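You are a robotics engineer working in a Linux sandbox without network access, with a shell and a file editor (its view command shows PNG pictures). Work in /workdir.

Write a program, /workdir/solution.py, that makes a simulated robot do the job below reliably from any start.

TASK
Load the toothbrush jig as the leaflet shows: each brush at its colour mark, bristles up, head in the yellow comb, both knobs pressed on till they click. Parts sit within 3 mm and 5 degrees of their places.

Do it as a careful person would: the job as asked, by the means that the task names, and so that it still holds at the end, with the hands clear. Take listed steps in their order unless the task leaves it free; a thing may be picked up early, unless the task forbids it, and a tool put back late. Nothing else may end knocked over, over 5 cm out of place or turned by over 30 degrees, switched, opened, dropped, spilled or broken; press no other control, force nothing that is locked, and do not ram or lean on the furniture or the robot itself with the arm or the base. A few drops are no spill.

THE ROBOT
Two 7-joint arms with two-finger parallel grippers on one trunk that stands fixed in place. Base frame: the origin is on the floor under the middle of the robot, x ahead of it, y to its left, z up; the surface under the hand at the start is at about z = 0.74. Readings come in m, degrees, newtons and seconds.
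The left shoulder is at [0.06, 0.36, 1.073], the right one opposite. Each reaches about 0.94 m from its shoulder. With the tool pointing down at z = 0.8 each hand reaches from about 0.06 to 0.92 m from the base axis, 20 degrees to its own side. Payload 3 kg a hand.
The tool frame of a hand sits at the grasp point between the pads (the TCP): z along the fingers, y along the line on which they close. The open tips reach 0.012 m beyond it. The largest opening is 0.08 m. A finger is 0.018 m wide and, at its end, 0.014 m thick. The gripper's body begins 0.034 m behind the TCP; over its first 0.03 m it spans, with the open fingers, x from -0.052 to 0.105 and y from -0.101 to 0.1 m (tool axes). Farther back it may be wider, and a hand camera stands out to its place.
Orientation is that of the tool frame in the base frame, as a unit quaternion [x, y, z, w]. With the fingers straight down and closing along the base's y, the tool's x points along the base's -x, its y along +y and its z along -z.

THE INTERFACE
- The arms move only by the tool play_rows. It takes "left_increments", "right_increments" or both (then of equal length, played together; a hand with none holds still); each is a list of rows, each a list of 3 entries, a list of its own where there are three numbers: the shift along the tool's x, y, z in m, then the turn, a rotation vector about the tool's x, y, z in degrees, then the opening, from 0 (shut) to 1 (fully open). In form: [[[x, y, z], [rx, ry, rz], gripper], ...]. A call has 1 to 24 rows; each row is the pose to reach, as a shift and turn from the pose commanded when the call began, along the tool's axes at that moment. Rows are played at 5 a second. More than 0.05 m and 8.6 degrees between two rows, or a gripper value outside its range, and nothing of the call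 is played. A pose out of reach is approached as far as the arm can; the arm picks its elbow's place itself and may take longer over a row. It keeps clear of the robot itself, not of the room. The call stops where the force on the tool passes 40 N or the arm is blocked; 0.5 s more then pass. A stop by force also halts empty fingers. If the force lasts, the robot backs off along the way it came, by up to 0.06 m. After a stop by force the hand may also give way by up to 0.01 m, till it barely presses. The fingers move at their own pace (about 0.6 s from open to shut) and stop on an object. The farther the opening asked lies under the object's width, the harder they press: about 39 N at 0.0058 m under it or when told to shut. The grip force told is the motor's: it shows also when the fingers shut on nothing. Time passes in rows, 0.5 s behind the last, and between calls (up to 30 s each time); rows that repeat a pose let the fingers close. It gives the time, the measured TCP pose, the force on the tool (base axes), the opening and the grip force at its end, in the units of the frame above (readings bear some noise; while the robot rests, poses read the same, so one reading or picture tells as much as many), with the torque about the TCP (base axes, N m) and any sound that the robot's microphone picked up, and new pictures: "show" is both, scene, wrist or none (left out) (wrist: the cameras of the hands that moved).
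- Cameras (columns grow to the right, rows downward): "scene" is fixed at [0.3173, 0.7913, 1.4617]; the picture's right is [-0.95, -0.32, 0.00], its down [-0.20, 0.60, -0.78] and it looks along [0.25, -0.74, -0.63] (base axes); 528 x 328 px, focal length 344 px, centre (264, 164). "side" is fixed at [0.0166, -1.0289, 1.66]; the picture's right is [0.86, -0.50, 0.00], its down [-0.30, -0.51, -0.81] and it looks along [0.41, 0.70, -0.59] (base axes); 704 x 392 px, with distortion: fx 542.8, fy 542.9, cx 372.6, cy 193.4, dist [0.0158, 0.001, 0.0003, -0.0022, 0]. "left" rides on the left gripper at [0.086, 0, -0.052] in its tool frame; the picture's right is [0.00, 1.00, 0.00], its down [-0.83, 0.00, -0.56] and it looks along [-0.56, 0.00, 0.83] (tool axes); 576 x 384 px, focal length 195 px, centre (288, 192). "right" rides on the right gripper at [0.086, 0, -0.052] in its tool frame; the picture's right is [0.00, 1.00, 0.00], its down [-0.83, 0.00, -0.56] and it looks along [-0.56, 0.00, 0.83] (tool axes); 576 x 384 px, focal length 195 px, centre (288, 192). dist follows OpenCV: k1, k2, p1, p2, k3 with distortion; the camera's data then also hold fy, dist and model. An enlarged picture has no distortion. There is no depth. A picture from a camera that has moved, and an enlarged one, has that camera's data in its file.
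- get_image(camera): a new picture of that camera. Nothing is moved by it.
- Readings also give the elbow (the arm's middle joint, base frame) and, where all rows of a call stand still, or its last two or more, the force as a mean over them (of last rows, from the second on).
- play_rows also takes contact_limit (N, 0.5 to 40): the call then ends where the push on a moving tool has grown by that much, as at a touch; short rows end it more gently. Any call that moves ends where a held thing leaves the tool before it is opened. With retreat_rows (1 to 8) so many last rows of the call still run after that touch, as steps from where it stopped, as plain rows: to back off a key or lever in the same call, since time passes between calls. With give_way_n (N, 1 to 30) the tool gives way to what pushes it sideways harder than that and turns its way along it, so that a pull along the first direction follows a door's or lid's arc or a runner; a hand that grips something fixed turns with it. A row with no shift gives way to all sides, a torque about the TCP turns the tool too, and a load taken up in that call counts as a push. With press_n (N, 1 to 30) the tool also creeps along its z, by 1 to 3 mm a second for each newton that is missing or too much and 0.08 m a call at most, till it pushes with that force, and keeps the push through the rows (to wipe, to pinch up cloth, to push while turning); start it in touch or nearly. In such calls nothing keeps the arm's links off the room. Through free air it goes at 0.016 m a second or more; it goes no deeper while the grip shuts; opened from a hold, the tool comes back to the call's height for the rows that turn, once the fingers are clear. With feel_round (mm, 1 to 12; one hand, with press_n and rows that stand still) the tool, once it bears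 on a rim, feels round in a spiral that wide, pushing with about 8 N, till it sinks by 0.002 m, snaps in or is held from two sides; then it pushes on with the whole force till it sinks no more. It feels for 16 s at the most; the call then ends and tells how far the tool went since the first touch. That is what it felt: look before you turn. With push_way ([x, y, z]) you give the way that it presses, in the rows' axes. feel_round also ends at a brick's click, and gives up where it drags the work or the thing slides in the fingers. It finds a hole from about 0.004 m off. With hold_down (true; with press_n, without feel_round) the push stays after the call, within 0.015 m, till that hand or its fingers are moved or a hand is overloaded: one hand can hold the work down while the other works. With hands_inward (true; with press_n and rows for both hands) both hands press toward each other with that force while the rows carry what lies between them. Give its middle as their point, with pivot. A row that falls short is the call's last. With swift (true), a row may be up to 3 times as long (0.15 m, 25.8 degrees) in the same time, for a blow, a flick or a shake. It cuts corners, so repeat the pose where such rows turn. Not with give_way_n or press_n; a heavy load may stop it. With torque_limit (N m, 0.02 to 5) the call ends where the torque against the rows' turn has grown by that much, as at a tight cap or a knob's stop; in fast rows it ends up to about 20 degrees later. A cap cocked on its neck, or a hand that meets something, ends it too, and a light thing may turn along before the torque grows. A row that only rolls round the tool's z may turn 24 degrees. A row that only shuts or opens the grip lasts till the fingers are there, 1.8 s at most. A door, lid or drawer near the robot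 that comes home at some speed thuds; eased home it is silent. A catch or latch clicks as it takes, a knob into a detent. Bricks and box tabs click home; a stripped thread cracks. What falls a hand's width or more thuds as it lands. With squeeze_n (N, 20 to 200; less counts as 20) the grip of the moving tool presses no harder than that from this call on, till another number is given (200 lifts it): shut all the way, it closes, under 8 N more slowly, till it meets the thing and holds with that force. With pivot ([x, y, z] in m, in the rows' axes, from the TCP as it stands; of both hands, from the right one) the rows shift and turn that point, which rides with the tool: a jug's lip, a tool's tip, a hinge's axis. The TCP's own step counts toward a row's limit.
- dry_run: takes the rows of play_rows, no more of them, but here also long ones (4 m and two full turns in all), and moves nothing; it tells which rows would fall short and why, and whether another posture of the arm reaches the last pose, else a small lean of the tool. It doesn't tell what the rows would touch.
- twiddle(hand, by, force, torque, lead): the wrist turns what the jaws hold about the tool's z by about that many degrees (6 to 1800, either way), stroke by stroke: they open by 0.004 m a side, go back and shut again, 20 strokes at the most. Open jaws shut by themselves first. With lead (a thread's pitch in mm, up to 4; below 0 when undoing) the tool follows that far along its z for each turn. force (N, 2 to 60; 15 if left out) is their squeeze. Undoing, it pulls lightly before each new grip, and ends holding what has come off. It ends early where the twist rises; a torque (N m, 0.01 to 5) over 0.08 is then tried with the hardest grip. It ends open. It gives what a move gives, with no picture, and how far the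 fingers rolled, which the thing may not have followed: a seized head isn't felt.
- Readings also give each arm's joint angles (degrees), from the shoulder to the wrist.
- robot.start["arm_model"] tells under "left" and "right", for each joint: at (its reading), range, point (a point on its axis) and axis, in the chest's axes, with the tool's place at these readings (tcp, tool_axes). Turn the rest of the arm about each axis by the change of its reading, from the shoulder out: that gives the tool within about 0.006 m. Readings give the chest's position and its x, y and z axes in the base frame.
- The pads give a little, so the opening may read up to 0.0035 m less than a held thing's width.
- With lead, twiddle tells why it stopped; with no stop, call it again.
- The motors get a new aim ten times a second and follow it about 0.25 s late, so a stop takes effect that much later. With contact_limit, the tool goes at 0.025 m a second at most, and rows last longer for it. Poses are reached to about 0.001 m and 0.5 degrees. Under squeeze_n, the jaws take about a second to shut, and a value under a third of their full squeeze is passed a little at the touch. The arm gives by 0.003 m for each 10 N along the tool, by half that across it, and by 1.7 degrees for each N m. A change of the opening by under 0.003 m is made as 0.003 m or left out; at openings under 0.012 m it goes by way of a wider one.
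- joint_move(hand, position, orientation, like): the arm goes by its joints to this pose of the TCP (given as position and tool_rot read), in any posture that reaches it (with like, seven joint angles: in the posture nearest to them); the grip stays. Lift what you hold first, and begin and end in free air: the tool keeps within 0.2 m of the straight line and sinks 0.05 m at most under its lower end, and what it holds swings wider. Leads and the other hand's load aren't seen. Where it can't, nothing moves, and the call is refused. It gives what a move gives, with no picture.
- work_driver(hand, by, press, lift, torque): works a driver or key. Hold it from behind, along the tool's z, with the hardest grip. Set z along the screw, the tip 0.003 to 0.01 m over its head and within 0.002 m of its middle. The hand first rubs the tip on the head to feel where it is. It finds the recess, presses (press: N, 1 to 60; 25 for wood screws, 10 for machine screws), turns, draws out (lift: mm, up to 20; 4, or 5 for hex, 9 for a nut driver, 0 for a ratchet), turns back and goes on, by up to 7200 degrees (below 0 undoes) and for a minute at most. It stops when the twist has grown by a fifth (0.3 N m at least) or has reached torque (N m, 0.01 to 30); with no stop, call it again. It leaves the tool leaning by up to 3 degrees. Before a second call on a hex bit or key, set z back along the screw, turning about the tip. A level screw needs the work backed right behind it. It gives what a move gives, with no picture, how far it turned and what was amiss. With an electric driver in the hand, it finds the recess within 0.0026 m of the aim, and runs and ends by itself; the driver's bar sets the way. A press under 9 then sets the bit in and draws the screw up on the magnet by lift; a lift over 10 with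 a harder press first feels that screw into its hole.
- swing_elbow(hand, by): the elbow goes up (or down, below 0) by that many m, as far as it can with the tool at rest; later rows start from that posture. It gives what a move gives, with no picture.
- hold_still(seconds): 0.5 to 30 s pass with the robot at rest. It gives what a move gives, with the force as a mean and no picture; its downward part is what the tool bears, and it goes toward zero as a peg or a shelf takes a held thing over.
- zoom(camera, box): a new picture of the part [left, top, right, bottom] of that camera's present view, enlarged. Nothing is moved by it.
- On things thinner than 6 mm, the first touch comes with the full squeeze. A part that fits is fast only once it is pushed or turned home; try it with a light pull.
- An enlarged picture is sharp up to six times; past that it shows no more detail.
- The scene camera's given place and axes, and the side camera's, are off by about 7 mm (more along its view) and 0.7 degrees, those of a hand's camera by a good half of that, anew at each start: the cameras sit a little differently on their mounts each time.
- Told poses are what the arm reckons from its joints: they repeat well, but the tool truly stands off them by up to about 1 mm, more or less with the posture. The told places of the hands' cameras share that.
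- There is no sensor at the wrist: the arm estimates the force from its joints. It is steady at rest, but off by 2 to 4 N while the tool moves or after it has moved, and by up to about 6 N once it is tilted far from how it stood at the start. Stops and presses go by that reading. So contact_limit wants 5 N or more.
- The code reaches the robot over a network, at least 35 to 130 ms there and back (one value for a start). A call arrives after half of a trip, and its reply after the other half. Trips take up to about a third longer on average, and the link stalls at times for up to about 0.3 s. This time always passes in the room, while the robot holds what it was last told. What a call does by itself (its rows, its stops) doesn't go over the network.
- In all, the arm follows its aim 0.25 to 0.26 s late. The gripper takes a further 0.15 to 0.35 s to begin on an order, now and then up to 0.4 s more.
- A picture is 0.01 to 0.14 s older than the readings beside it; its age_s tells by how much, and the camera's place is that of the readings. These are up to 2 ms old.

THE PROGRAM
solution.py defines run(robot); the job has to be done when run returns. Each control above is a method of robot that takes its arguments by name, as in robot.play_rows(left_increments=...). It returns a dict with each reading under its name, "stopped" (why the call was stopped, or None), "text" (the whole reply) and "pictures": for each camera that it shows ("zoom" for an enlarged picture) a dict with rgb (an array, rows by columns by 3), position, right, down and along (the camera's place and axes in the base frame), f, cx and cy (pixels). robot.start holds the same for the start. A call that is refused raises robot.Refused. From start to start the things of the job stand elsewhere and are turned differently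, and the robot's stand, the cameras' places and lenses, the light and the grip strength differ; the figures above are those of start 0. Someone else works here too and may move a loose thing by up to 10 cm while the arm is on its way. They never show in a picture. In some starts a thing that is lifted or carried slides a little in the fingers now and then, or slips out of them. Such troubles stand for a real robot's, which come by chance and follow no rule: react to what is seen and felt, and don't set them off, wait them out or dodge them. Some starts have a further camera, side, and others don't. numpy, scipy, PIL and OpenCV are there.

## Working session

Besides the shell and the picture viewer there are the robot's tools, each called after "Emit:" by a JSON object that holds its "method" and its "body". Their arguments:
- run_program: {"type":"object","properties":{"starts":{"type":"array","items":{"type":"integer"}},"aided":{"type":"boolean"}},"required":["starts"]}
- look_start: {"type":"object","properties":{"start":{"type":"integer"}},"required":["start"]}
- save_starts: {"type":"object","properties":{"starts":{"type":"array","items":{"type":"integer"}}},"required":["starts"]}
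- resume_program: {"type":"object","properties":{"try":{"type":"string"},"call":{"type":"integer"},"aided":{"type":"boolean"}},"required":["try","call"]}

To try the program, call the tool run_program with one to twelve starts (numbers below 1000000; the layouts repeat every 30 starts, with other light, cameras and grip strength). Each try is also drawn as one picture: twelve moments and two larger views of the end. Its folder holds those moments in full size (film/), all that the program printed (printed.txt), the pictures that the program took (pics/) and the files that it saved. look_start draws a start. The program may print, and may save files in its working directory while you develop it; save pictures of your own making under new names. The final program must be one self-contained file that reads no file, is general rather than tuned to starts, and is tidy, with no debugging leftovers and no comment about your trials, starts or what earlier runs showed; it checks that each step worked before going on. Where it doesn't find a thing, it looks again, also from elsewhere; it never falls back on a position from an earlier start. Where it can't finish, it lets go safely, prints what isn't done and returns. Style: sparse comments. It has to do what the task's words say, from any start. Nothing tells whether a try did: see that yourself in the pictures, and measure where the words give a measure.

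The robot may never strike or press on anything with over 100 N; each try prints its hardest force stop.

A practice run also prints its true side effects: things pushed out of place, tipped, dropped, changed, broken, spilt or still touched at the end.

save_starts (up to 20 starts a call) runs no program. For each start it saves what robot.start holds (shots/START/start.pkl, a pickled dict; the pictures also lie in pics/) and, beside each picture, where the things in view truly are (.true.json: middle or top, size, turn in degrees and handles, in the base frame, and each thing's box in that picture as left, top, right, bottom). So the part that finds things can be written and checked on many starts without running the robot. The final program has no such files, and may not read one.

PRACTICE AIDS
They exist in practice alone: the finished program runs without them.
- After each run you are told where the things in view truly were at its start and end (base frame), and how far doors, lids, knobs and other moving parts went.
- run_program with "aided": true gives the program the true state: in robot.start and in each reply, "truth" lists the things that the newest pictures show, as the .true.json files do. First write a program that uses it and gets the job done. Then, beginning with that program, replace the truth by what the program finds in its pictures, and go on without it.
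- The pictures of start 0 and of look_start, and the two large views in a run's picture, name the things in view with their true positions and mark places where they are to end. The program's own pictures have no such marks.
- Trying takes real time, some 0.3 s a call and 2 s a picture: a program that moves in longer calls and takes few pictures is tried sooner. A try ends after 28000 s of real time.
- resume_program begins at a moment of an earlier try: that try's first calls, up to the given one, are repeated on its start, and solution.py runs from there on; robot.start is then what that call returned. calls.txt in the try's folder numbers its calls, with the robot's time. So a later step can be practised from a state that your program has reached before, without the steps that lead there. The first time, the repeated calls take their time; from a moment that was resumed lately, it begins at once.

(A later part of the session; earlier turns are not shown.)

```bash
cd /workdir/dev; cat p3_vision.py; cat off.py
```

```text
# ---------------------------------------------------------------- vision

HUES = {"red": (0, 14), "orange": (27, 12), "brass": (38, 14), "yellow": (51, 11),
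        "green": (135, 35), "blue": (226, 28), "pink": (328, 20)}


class View:
    """A picture of a hand camera."""

    def __init__(self, picture, hand):
        self.hand, self.tool, self.gap = hand, hand.tool.copy(), hand.gap
        self.rgb = picture["rgb"]
        self.f, self.centre = picture["f"], np.array([picture["cx"], picture["cy"]]) - 0.5
        self.size = np.array(self.rgb.shape[1::-1])
        self.told = self.tool @ hand.camera
        self.shades, self.own = {}, [(self.tool, finger_pieces(self.gap) + PALM)]

    @property
    def frame(self):
        return self.told @ self.hand.mount

    def project(self, points, frame=None):
        """Pixels and depths."""
        frame = self.frame if frame is None else frame
        p = (points - frame[:3, 3]) @ frame[:3, :3]
        return self.centre + self.f * p[..., :2] / np.maximum(p[..., 2:], 1e-4), p[..., 2]

    def shows(self, points, obstacles=None, border=2):
        pixels, depth = self.project(points)
        seen = (depth > 0.02) & ((pixels > border) & (pixels < self.size - 1 - border)).all(-1)
        eye = self.frame[:3, 3]
        seen[seen] = ~Boxes(self.own).hide(eye, points[seen], self.hand.doubt)
        if obstacles is not None:
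            seen[seen] = ~obstacles.hide(eye, points[seen], 0.5 * MM)
        return seen

    def shade(self, name):
        """How strongly each pixel shows a colour, or how light or dark it is."""
        if name not in self.shades:
            rgb = cv2.GaussianBlur(self.rgb.astype(np.float32), (0, 0), 0.6) * self.hand.gains
            if name.startswith("not "):
                value = -self.shade(name[4:])
            elif name == "light":
                value = 1.5 * np.sqrt(rgb.min(2) / 255)
            elif name == "white":
                ridge = cv2.morphologyEx(self.shade("light"), cv2.MORPH_TOPHAT, np.ones((int(self.f / 8),) * 2))
                tint = np.max([self.shade(colour) for colour in HUES], 0)
                value = np.maximum(2 * ridge * (tint < 0.15), 1.5 * self.shade("blue"))
            elif name.startswith("lit "):
                value = self.shade(name[4:]) * rgb.max(2) / 100
            else:
                hue, width = HUES[name]
                off = np.abs(wrap(cv2.cvtColor(rgb, cv2.COLOR_RGB2HSV)[..., 0], hue) - hue)
                value = np.ptp(rgb, axis=2) / (rgb.max(2) + 15) * np.clip(2 - off / width * 1.25, 0, 1)
            self.shades[name] = value.astype(np.float32)
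        return self.shades[name]

    def single_out(self, colour, known):
        """Makes the shade "stray": the colour, wherever none of the known things accounts for it."""
        stray = level(self.shade(colour), 0.1, 0.28)
        for pixels, depth in (self.project(apply(T, piece)) for T, pieces in known for piece in pieces):
            if depth.min() > 0.01:
                hull = cv2.convexHull(np.round(pixels).astype(np.int32))
                cv2.polylines(cv2.fillConvexPoly(stray, hull, 0), [hull], True, 0, 3)
        self.shades["stray"] = stray

    def sample(self, name, pixels):
        pixels = pixels.astype(np.float32)
        return cv2.remap(self.shade(name), pixels[..., 0], pixels[..., 1], cv2.INTER_LINEAR,
                         borderMode=cv2.BORDER_REPLICATE)

    def shade_at(self, name, points):
        return self.sample(name, self.project(points)[0][None])[0]

    def silhouette(self, T, pieces):
        """Points on the outline of the pieces, in their frame, and its outward normals in the picture."""
        covered = np.zeros(self.rgb.shape[:2], np.uint8)
        points, normals = [np.zeros((0, 3))], [np.zeros((0, 2))]
        camera = inv(T) @ self.frame
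        for piece in pieces:
            pixels, depth = self.project(piece, camera)
            if depth.min() < 0.012 or (pixels.max(0) < 0).any() or (pixels.min(0) > self.size).any():
                continue
            hull = cv2.convexHull(pixels.astype(np.float32), returnPoints=False)[:, 0]
            cv2.fillConvexPoly(covered, np.round(pixels[hull] * 8).astype(np.int32), 1, shift=3)
            for a, b in zip(hull, np.roll(hull, -1)):
                step = pixels[b] - pixels[a]
                length = norm(step)
                if length > 1:
                    n = int(np.clip(length / 5, 1, 12))
                    points.append(piece[a] + np.outer((np.arange(n) + 0.5) / n, piece[b] - piece[a]))
                    normals.append(np.tile([step[1] / length, -step[0] / length], (n, 1)))
        points, normals = np.vstack(points), np.vstack(normals)
        outside = self.project(points, camera)[0] + 2 * normals
        u, v = np.clip(np.round(outside), 0, self.size - 1).astype(int).T
        free = covered[v, u] == 0
        return points[free], normals[free]

    def edges(self, T, outline, reach, obstacles=None):
        """Pairs the outline with the edges within reach of it."""
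        found = []
        for shade, pieces in outline:
            points, normals = self.silhouette(T, pieces)
            seen = self.shows(apply(T, points), obstacles, 4)
            points, normals = points[seen], normals[seen]
            if not len(points):
                continue
            pixels, depth = self.project(apply(T, points))
            span = np.maximum(reach * self.f / depth, 2.5)
            steps = np.linspace(-1, 1, 25)
            line = pixels[:, None] + normals[:, None] * (span[:, None] * steps)[..., None]
            width = normals[:, None] * np.maximum(span / 10, 1.2)[:, None, None]
            aside = normals[:, None, ::-1] * [1, -1]
            drop = sum(self.sample(shade, line - width + k * aside) - self.sample(shade, line + width + k * aside)
                       for k in (-1, 0, 1)) / 3
            best = np.clip((drop * (1 - 0.4 * steps ** 2)).argmax(1), 1, 23)
            before, peak, after = (drop[np.arange(len(best)), best + k] for k in (-1, 0, 1))
            fine = np.clip((before - after) / (2 * np.minimum(before - 2 * peak + after, -1e-6)), -1, 1)
            place = (pixels * normals).sum(1) + span * (steps[best] + fine / 12)
            found.append((points, normals, place, depth / self.f, np.clip((peak - 0.03) / 0.09, 0, 1)))
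        return Edges(self, found)


class Edges:
    def __init__(self, view, found):
        self.view = view
        empty = (np.zeros((0, 3)), np.zeros((0, 2)), np.zeros(0), np.zeros(0), np.zeros(0))
        self.points, self.normals, self.place, self.pixel, self.strength = (
            np.concatenate(column) for column in zip(empty, *found))

    def misses(self, T, frame=None):
        """How far the outline at T lies from its edges."""
        pixels = self.view.project(apply(T, self.points), frame)[0]
        return ((pixels * self.normals).sum(1) - self.place) * self.pixel

    def residuals(self, T, reach, frame=None):
        noise = np.hypot(0.25 * reach, 0.4 * self.pixel)
        miss = self.misses(T, frame) / noise
        return np.sign(miss) * np.sqrt(np.log1p(miss ** 2) * self.strength)

    def agreeing(self, T):
        return (np.abs(self.misses(T)) < 0.7 * MM + 0.6 * self.pixel) & (self.strength > 0.3)


# What a fit may change: the shifts along x, y, z (0 to 2) and the turns about them (3 to 5).
ROUND, FLAT, SHIFTS, ROLLING = (0, 1), (0, 1, 5), (0, 1, 2, 5), (0, 1, 3, 5)
UPRIGHT, FREE = (0, 1, 2, 4, 5), (0, 1, 2, 3, 4, 5)


def measurable(kind, freedom):
    """From over its middle the ends of the bar are out of sight."""
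    return freedom[1:] if kind is BAR else freedom


def fit(outline, T, views, freedom=FLAT, obstacles=None, reaches=(5, 2.5, 1.2)):
    """Moves an outline onto its edges; gives the pose and the share of the outline that agrees."""
    def moved(x):
        v = np.zeros(6)
        v[list(freedom)] = x * MM
        v[3:] *= (100 if freedom is ROLLING else 10, 10, 10)
        return T @ twist(v)

    for reach in np.array(reaches) * MM:
        found = [view.edges(T, outline, reach, obstacles) for view in views]
        if sum(e.strength.sum() for e in found) < 10:
            return T, 0.0
        T = moved(least_squares(lambda x: np.concatenate([e.residuals(moved(x), reach) for e in found] + [x * 0.4]),
                                np.zeros(len(freedom)), diff_step=1e-3, xtol=1e-3, ftol=1e-4, max_nfev=15).x)
    return T, np.concatenate([e.agreeing(T) for e in found]).mean()


def fit_level(outline, T, views, obstacles=None, reaches=(5, 2.5, 1.2), freedom=FLAT):
    """Keeps the height and the tilt, unless another height and tilt agree clearly better."""
    plain = fit(outline, T, views, freedom, obstacles, reaches)
    tilted = fit(outline, T, views, sorted({*freedom, 2, 4}), obstacles, reaches)
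    return tilted if tilted[1] > plain[1] + 0.07 else plain


def fit_held(kind, T, views):
    """The pose of a held part, which may have slid or swung between the pads of the first view's hand."""
    reaches, tool = (7, 3, 1.5, 1), views[0].tool
    best = fit_level(kind.outline, T, views, None, reaches, measurable(kind, FLAT))
    for pitch, z in itertools.product((0, 7, -7, 15, -15), (0.0, 5 * MM, -4 * MM)):
        if best[1] < 0.78 and (kind is kind.upright or len(views) > 1):
            slid = tool @ pose(z=z, pitch=pitch) @ inv(tool) @ T
            other = fit(kind.outline, slid, views, measurable(kind, UPRIGHT), None, reaches)
            best = other if other[1] > best[1] + 0.07 else best
    return best


def fit_seated(kind, T, view):
    """The pose of a part that was seated at T, how sure that is, and how far a brush has rolled besides."""
    freedom = measurable(kind, FLAT)
    S, agreement = fit_level(kind.outline, T, [view], freedom=freedom)
    sunk = apply(inv(T) @ S, block(COMB_X.values(), (0,), (0,)))[:, 2].min() < -1.5 * MM
    if sunk:
        S, agreement = fit(kind.outline, T, [view], freedom)
    if kind.sort != "brush":
        return S, agreement, 0.0
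    S, agreement = fit(kind.outline, S, [view], ROLLING, None, (3, 2, 1.2))
    pads = view.edges(S, [(kind.outline[1][0], BRUSH_PADS)], 1.2 * MM).agreeing(S)
    roll = angles(S)[2]
    return S @ rolled(-roll), min(agreement, pads.mean() if len(pads) else 0.0), roll


class TopView:
    """The views laid flat onto a level patch, to search for parts."""
    CELL = 2 * MM

    def __init__(self, views, middle, half, obstacles=None):
        self.views, self.obstacles, self.layers = views, obstacles, {}
        self.x, self.y = (np.arange(m - h, m + h, self.CELL) for m, h in zip(middle, half))

    def layer(self, z):
        """For each view, the pixels of the cells at this height and its rank in showing them."""
        if z not in self.layers:
            points = np.stack(np.meshgrid(self.x, self.y, [z], indexing="ij"), -1)[:, :, 0]
            merit = []
            for view in self.views:
                seen = view.shows(points.reshape(-1, 3), self.obstacles).reshape(points.shape[:2])
                ray = view.frame[:3, 3] - points
                merit.append(seen * view.f * ray[..., 2] ** 2 / norm(ray, axis=-1) ** 3)
            self.layers[z] = [(view.project(points)[0].astype(np.float32),
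                               np.where(own > 0, sum(m > own for m in merit), 99).astype(np.int8))
                              for view, own in zip(self.views, merit)]
        return self.layers[z]

    def shade(self, name, z, best=1):
        """The mean over the best views; not a number where none shows the cell."""
        layer = self.layer(z)
        count = sum(rank < best for _, rank in layer)
        total = sum(view.sample(name, pixels) * (rank < best) for view, (pixels, rank) in zip(self.views, layer))
        return np.where(count > 0, total / np.maximum(count, 1), np.nan).astype(np.float32)

    def search(self, terms, yaws, z, count, apart):
        """The best places for a pattern. A term is a map and the (weight, areas) that are summed over it."""
        best, best_yaw = None, np.zeros((len(self.x), len(self.y)))
        for yaw in yaws:
            score = sum(cv2.filter2D(flat, -1, self.kernel(areas, yaw), borderType=cv2.BORDER_REPLICATE)
                        for flat, areas in terms)
            best = score if best is None else np.maximum(best, score)
            best_yaw[score >= best] = yaw
        places = []
        for _ in range(count):
            i, j = np.unravel_index(best.argmax(), best.shape)
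            places.append((best[i, j], pose(self.x[i], self.y[j], z, best_yaw[i, j])))
            offset = np.stack(np.meshgrid(self.x - self.x[i], self.y - self.y[j], indexing="ij"), -1)
            local = np.abs(offset @ places[-1][1][:2, :2])
            best[(local < apart).all(-1)] = -1
        return places

    def kernel(self, areas, yaw):
        r = int(max(norm(piece[:, :2], axis=1).max() for _, pieces in areas for piece in pieces) / self.CELL) + 1
        kernel = np.zeros((2 * r + 1, 2 * r + 1), np.float32)
        for weight, pieces in areas:
            cover = np.zeros((6 * r + 3, 6 * r + 3), np.uint8)
            for piece in pieces:
                corners = apply(pose(yaw=yaw), piece)[:, 1::-1] * 3 / self.CELL + 3 * r + 1
                cv2.fillConvexPoly(cover, cv2.convexHull(np.round(corners * 8).astype(np.int32)), 255, shift=3)
            cover = cv2.resize(cover, kernel.shape, interpolation=cv2.INTER_AREA)
            kernel += cover / cover.sum() * weight
        return kernel


def level(flat, low, high, unseen=0.0):
    return np.nan_to_num(np.clip((flat - low) / (high - low), 0, 1), nan=unseen).astype(np.float32)


def spot_jig(views, z):
    """The light plate on its dark mat, with colour marks along its front."""
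    top = TopView(views, (0.65, 0), (0.33, 0.55))
    light = top.shade("light", z)
    mat = np.nanpercentile(light, 20)
    colour = np.max([top.shade(c, z) for c in ("green", "pink", "orange")], 0)
    rim = [block((-117, -108), (-176, 176), (0,))] + [block((-117, 100), (166 * s, 176 * s), (0,)) for s in (1, -1)]
    around = [block((-135, -124), (-185, 185), (0,))] + [block((-130, 100), (184 * s, 194 * s), (0,)) for s in (1, -1)]
    score, T = top.search([(level(light, mat * 1.1, mat * 1.35, 0.5), [(1.0, rim), (-1.0, around)]),
                           (level(colour, 0.1, 0.3), [(1.0, [mark(y, 2) for y in SLOTS])])],
                          np.arange(-30, 31, 2), z, 1, (0.1, 0.1))[0]
    return T if score > 0.7 else None


def read_marks(views, jig):
    """The colour of each mark, from left to right."""
    walls, colours = Boxes([(jig, WALLS)]), []
    for y in SLOTS:
        points = apply(jig, np.vstack([mark(y, 3), mark(y, 5)]))
        votes = {colour: [] for colour in ("green", "pink", "orange")}
        for view, colour in itertools.product(views, votes):
            seen = points[view.shows(points, walls)]
            if len(seen):
                votes[colour] += list(view.shade_at(colour, seen))
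        strength = {colour: np.median(values) if values else 0 for colour, values in votes.items()}
        colour = max(strength, key=strength.get)
        colours.append(colour if strength[colour] > 0.15 else "white")
    return colours


def jig_outline(marks):
    return [("not light", SOCKETS)] + [(colour, [mark(y) for c, y in zip(marks, SLOTS) if c == colour])
                                       for colour in sorted(set(marks) - {"white"})]


def calibrate(hand, views, jig, outline):
    """Finds how the camera truly sits on the hand, and the jig's pose, from views of the jig."""
    def moved(x):
        return hand.mount @ twist(x[:6] * MM * [1, 1, 1, 5, 5, 5]), jig @ twist(np.r_[x[6:9], 0, 0, x[9] * 5] * MM)

    def residuals(x):
        mount, T = moved(x)
        return np.concatenate([e.residuals(T, reach, e.view.told @ mount) for e in found] + [x * 0.1])

    found = []
    for view in views:
        rough, _ = fit(outline + [("light", PLATE_RIM)], jig, [view], FLAT, None, (14, 8, 4))
        rough, agreement = fit(outline, rough, [view], FREE, Boxes([(rough, WALLS + POSTS)]), (3, 1.5))
        if agreement > 0.6:
            found.append(view.edges(rough, outline, 1.5 * MM, Boxes([(rough, WALLS + POSTS)])))
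    if len(found) < len(views) / 2:
        return jig, 0.0
    for reach in np.array((40, 10, 3, 1.5, 1.0)) * MM:
        hand.mount, jig = moved(least_squares(residuals, np.zeros(10), diff_step=1e-3, max_nfev=20).x)
        if reach < 5 * MM:
            found = [view.edges(jig, outline, reach, Boxes([(jig, WALLS + POSTS)])) for view in views]
    return jig, np.concatenate([e.agreeing(jig) for e in found]).mean()


def flat_block(x, y):
    return block(x, y, (0,))


def pattern(top, kind, table):
    """The terms that score about 1 where a part of this kind lies."""
    z = table + 8 * MM
    if kind.sort == "brush":
        body = [flat_block((-85, -22), (-4, 4)), flat_block((30, 62), (-2, 2))]
        around = [flat_block((-90, 90), (11 * s, 15 * s)) for s in (1, -1)]
        beyond = [flat_block((99 * s, 110 * s), (-5, 5)) for s in (1, -1)]
        neck = [flat_block((38, 58), (6 * s, 9 * s)) for s in (1, -1)]
        pads = [flat_block((-14, -3), (-2, 2)), flat_block((9, 23), (-3, 3))]
        head = [flat_block((68, 88), (-4, 4))]
        if kind.colour != "white":
            flat = level(top.shade(kind.colour, z), 0.12, 0.35)
            return [(flat, [(0.8, body), (0.25, head), (-0.8, around), (-0.2, beyond), (-0.2, neck), (-0.4, pads)])]
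        light = np.nan_to_num(top.shade("light", z))
        ridge = level(cv2.morphologyEx(light, cv2.MORPH_TOPHAT, np.ones((13, 13))), 0.03, 0.12)
        blue = level(top.shade("blue", z), 0.08, 0.25)
        tinted = level(np.max([top.shade(c, z) for c in HUES], 0), 0.15, 0.3)
        return [(ridge, [(0.5, body), (-0.4, around), (-0.1, beyond)]), (tinted, [(-0.7, body)]),
                (blue, [(0.4, pads), (0.1, head), (0.1, [flat_block((-94, -89), (-3, 3))]), (-0.4, around)])]
    if kind is KNOB:
        flat = level(top.shade("brass", z, 3), 0.08, 0.25)
        return [(flat, [(1.0, [disc(0, 0, 0, 7.5)]), (-2.0, AROUND_KNOB)])]
    low, high = (top.shade(kind.colour, h) for h in (z - 5 * MM, z if kind is BAR else z + 7 * MM))
    flat = level(np.fmin(low, high), 0.12, 0.3, 0.5)
    end, side = kind.half / MM, kind.width / MM / 2
    return [(flat, [(1.0, [flat_block((-end, end), (2 - side, side - 2))]),
                    (-0.5, [flat_block((-end, end), ((side + 6) * s, (side + 12) * s)) for s in (1, -1)])])]


def settle(kind, T, views, obstacles):
    """The pose of a part that lies near T, and how well its outline agrees."""
    starts = [T]
    if kind.sort == "comb":
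        starts += [T @ pose(x * MM) for x in (-10, 10, -20, 20)]
    fits = [fit(kind.outline, S, views, ROUND if kind is KNOB else FLAT, obstacles, (8, 4, 2, 1.2)) for S in starts]
    return max(fits, key=lambda result: result[1])


def detect(top, kind, count, table, others):
    """The poses of up to so many parts of a kind, apart from the others."""
    yaws = [0] if kind is KNOB else np.arange(0, 360, 4) if kind.sort == "brush" else np.arange(0, 180, 1.5)
    apart = (kind.half * 1.2 + 5 * MM, kind.width)
    found, core = [], Boxes([(pose(), [block((-1, 1), (-1, 1), (4, 6))])])
    for score, T in top.search(pattern(top, kind, table), yaws, table, count + (6 if kind is KNOB else 1), apart):
        taken = Boxes(others + [(S, kind.solid) for S in found])
        if score > 0.6 and len(found) < count and taken.clearance(core, T) > (8 if kind is KNOB else 2) * MM:
            shown = [view for view in top.views if view.shows(apply(T, kind.corners)).any()]
            shown.sort(key=lambda view: norm(view.frame[:3, 3] - T[:3, 3]))
            T, agreement = settle(kind, T, shown[:2], top.obstacles)
            note(kind.name, round(score, 2), round(agreement, 2), show(T))
            if score + agreement > 1.15 and taken.clearance(core, T) > 0:
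                found.append(T)
    return found


def strip(kind):
    """Weighted areas round the middle line of a part, whichever way it lies."""
    if kind is KNOB:
        return [(1.0, [disc(0, 0, 0, 6)]), (-1.0, AROUND_KNOB)]
    end, side = kind.half / MM - 3, max(kind.back, kind.width) / MM / 2 + 7
    lengths = spans(-end, end, 12)
    return [(1.0, [flat_block(x, (-1.5, 1.5)) for x in lengths]),
            (-0.8, [flat_block(x, (side * s, (side + 5) * s)) for x in lengths for s in (1, -1)]),
            (-0.2, [flat_block(((end + 7) * s, (end + 15) * s), (-2, 2)) for s in (1, -1)])]


def rummage(kind, views, middle, half, table):
    """The likely places of a stray part."""
    top, places = TopView(views, middle, half), []
    for z in table + np.array((8, 35)) * MM:
        stray = np.nan_to_num(top.shade("stray", z))
        terms = [(stray, strip(kind))]
        if kind.colour == "white":
            ends = [flat_block((62 * s, 96 * s), (-10, 10)) for s in (1, -1)]
            terms = [(cv2.morphologyEx(stray, cv2.MORPH_OPEN, np.ones((3, 3))), strip(kind)),
                     (stray * level(top.shade("blue", z), 0.15, 0.3), [(3.0, ends)])]
        places += top.search(terms, [0] if kind is KNOB else np.arange(0, 180, 2), z, 8, (kind.half + 0.02, 0.03))
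    places.sort(key=lambda place: place[1][2, 3] * 2 - place[0])
    note("rummage", [(round(float(score), 2), show(T)[:4]) for score, T in places])
    return [T for score, T in places if score > 0.3]


def trace(kind, T, views):
    """The middle line of a stray part near T, at whatever height and slope."""
    areas = [(weight, np.vstack(pieces)) for weight, pieces in strip(kind)]
    points = np.vstack([corners for _, corners in areas])
    weights = np.concatenate([np.full(len(corners), weight / len(corners)) for weight, corners in areas])
    rng, mean = np.random.default_rng(0), np.zeros(6)
    spread = np.array((20, 15, 20, 0, 0, 0) if kind is KNOB else (20, 15, 20, 0, 150, 100)) * MM
    for _ in range(7):
        trials = mean + spread * rng.normal(size=(2000, 6))
        turns = Rotation.from_rotvec(trials[:, 3:]).as_matrix()
        placed = apply(T, points @ turns.transpose(0, 2, 1) + trials[:, None, :3])
        scores = sum(view.sample("stray", view.project(placed)[0]) @ weights for view in views)
        best = trials[np.argsort(-scores)[:40]]
        mean, spread = best.mean(0), 1.3 * best.std(0)
    return T @ twist(mean)


def tufted(stance, T, views):
    """How much of the bristles' colour shows where a brush at T would have them."""
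    points = apply(T @ stance.stance, disc(80, 0, 13, 9, 2))
    colour = "blue" if stance.colour == "white" else stance.colour
    return np.mean([level(view.shade_at(colour, points), 0.1, 0.25) for view in views])


def recognise(kind, line, views, table, obstacles):
    """The way in which a part lies along a line, its pose, and how sure that is."""
    results, reaches = [], (8, 4, 2, 1.2)
    ways = [(KNOB, 0)] + [(LYING_KNOB, yaw) for yaw in (0, 45, 90, 135)]
    for stance, yaw in ways if kind is KNOB else itertools.product(kind.stances, (0, 180)):
        outline = stance.outline[:1] if kind.sort == "comb" else stance.outline
        T = line @ pose(yaw=yaw) @ pose(z=-stance.back / 2)
        results.append((stance, *fit(outline, pose(*T[:2, 3], table, angles(T)[0]), views, FLAT, obstacles, reaches)))
        T, agreement = fit(outline, T, views, SHIFTS if kind is KNOB else FREE, obstacles, reaches)
        if apply(T, stance.corners)[:, 2].min() > table - 8 * MM:
            results.append((stance, T, agreement - 0.07))
    if kind.sort == "brush":
        results = [(stance, T, agreement + 0.25 * (tufted(stance, T, views) - 0.4)) for stance, T, agreement in results]
    results.sort(key=lambda result: -result[2])
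    note("recognise", [(kind.stances.index(k), round(float(a), 2), np.round(show(T)[2:]).tolist()) for k, T, a in results[:5]])
    stance, T, agreement = results[0]
    yaw, pitch, roll = angles(T)
    leaning = stance.turned(pose(roll=roll))
    T = T @ stance.stance @ inv(leaning.stance)
    if abs(roll) > 15:
        return leaning, T, agreement
    if abs(pitch) < 0.7 and T[2, 3] < table + 4.5 * MM:
        T = pose(*T[:2, 3], table, yaw)
    return stance, T, agreement


def hollow(T, view):
    """Whether the end of a knob that lies in the xy plane of T shows the bore."""
    bore, rim = (np.median(view.shade_at("lit brass", apply(T, disc(0, 0, 0, r)))) for r in (1.5, 6))
    note("hollow", bore, rim)
    return bore < 0.6 * rim


def spot_leaflet(views, jig):
    """The middle of the foot of the leaflet, which stands behind the jig."""
    table = jig[2, 3] - PLATE
    top = TopView(views, apply(jig, (0.27, 0, 0))[:2], (0.12, 0.5))
    light = top.shade("light", table, 3)
    usual = np.nanpercentile(light, 40, axis=1, keepdims=True)
    areas = [(1.0, [flat_block((2, 30), (-208, 208))]), (-1.0, [flat_block((-12, -2), (-208, 208))]),
             (-0.5, [flat_block((2, 15), (216 * s, 250 * s)) for s in (1, -1)])]
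    score, T = top.search([(level(light - usual, 0.06, 0.16), areas)], angles(jig)[0] + np.arange(-10, 11), table, 1,
                          (0.1, 0.1))[0]
    T, _ = fit([("light", LEAFLET_FACE)], T, views, FLAT, Boxes([(jig, WALLS + POSTS)]), (15, 8, 4, 2))
    note("leaflet", score, show(T))
    return T if score > 0.3 else None


"""offline helpers"""
import sys,glob,pickle,types,time,json
sys.path.insert(0,'/workdir/dev'); sys.path.insert(0,'/workdir')
from mont import mont
src=''.join(open(f).read() for f in sorted(glob.glob('/workdir/dev/p[0-9]*.py')))
exec(compile(src,'/tmp/all.py','exec'),globals()); open('/tmp/all.py','w').write(src)
np.set_printoptions(precision=3,suppress=True,linewidth=170)
NOTES=[]
def note(*a): NOTES.append(' '.join(str(x) for x in a))
def show(T): return np.round(np.r_[T[:3, 3] * 1000, angles(T)], 1).tolist()
def fake(mount=None,gains=None):
    return types.SimpleNamespace(mount=np.eye(4) if mount is None else mount,gains=np.ones(3,np.float32) if gains is None else gains,doubt=0.004,tool=np.eye(4),gap=0.08)
def mkview(l,hand):
    T=np.eye(4); T[:3,:3]=Rotation.from_quat(l['q']).as_matrix(); T[:3,3]=l['p']
    hand.tool=T; hand.gap=l['gap']; v=View(l['pic'],hand); v.tag=l.get('tag'); return v
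def draw(view,outline,T,obstacles=None,reach=0.0012,k=1,im=None):
    if im is None: im=cv2.resize(view.rgb,None,fx=k,fy=k,interpolation=cv2.INTER_CUBIC)
    e=view.edges(T,outline,reach,obstacles); px=view.project(apply(T,e.points))[0]; ok=e.agreeing(T)
    for p,o in zip(px,ok): cv2.circle(im,tuple(np.round(((p+0.5)*k-0.5)*8).astype(int)),6,(0,255,0) if o else (255,0,255),-1,shift=3)
    return im
def loadviews(run):
    L,EX=pickle.load(open(run+'/views.pkl','rb')); out=[]
    for l in L:
        h=fake(l['mount'],l['gains']); h.tool=l['tool']; h.gap=l['gap']; h.name=l['arm']; h.camera=l.get('camera',inv(l['tool'])@camera_pose(l['pic'])); h.doubt=0.0015
        if l['arm'] in EX: h.mount=EX[l['arm']][1]
        v=View(dict(l['pic'],rgb=cv2.imdecode(l['png'],1)),h); v.tag=l['tag']; v.t=l['t']; out.append(v)
    return out,EX
from stats import things
def truthkind(t):
    return {'handle comb':COMBS['blue'],'neck comb':COMBS['yellow'],'keeper bar':BAR,'push knob':KNOB}.get(t['name'])
STOCK=[(COMBS['blue'],1),(COMBS['yellow'],1),(BAR,1),(KNOB,2),(BRUSHES['green'],2),(BRUSHES['pink'],2),(BRUSHES['orange'],2),(BRUSHES['white'],4)]

KINDS={k.name+(str(n) if n else ''):k for b in [*BRUSHES.values(), *COMBS.values(), BAR, KNOB] for n,k in enumerate(b.stances)}
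def unbox(d):
    if d is None: return None
    b=Boxes.__new__(Boxes); b.__dict__.update(d); return b
def fitlist(EX,kind=None):
    return [(i,f) for i,f in enumerate(EX['fits']) if kind is None or kind in f['kind']]
def fitargs(V,f):
    vs=[V[i] for i in f['views']]
    for v,o in zip(vs,f.get('own',[])): v.own=o
    return (KINDS[f['kind']].outline if f['kind'] in KINDS else f.get('outline')),vs,unbox(f['obstacles'])
```

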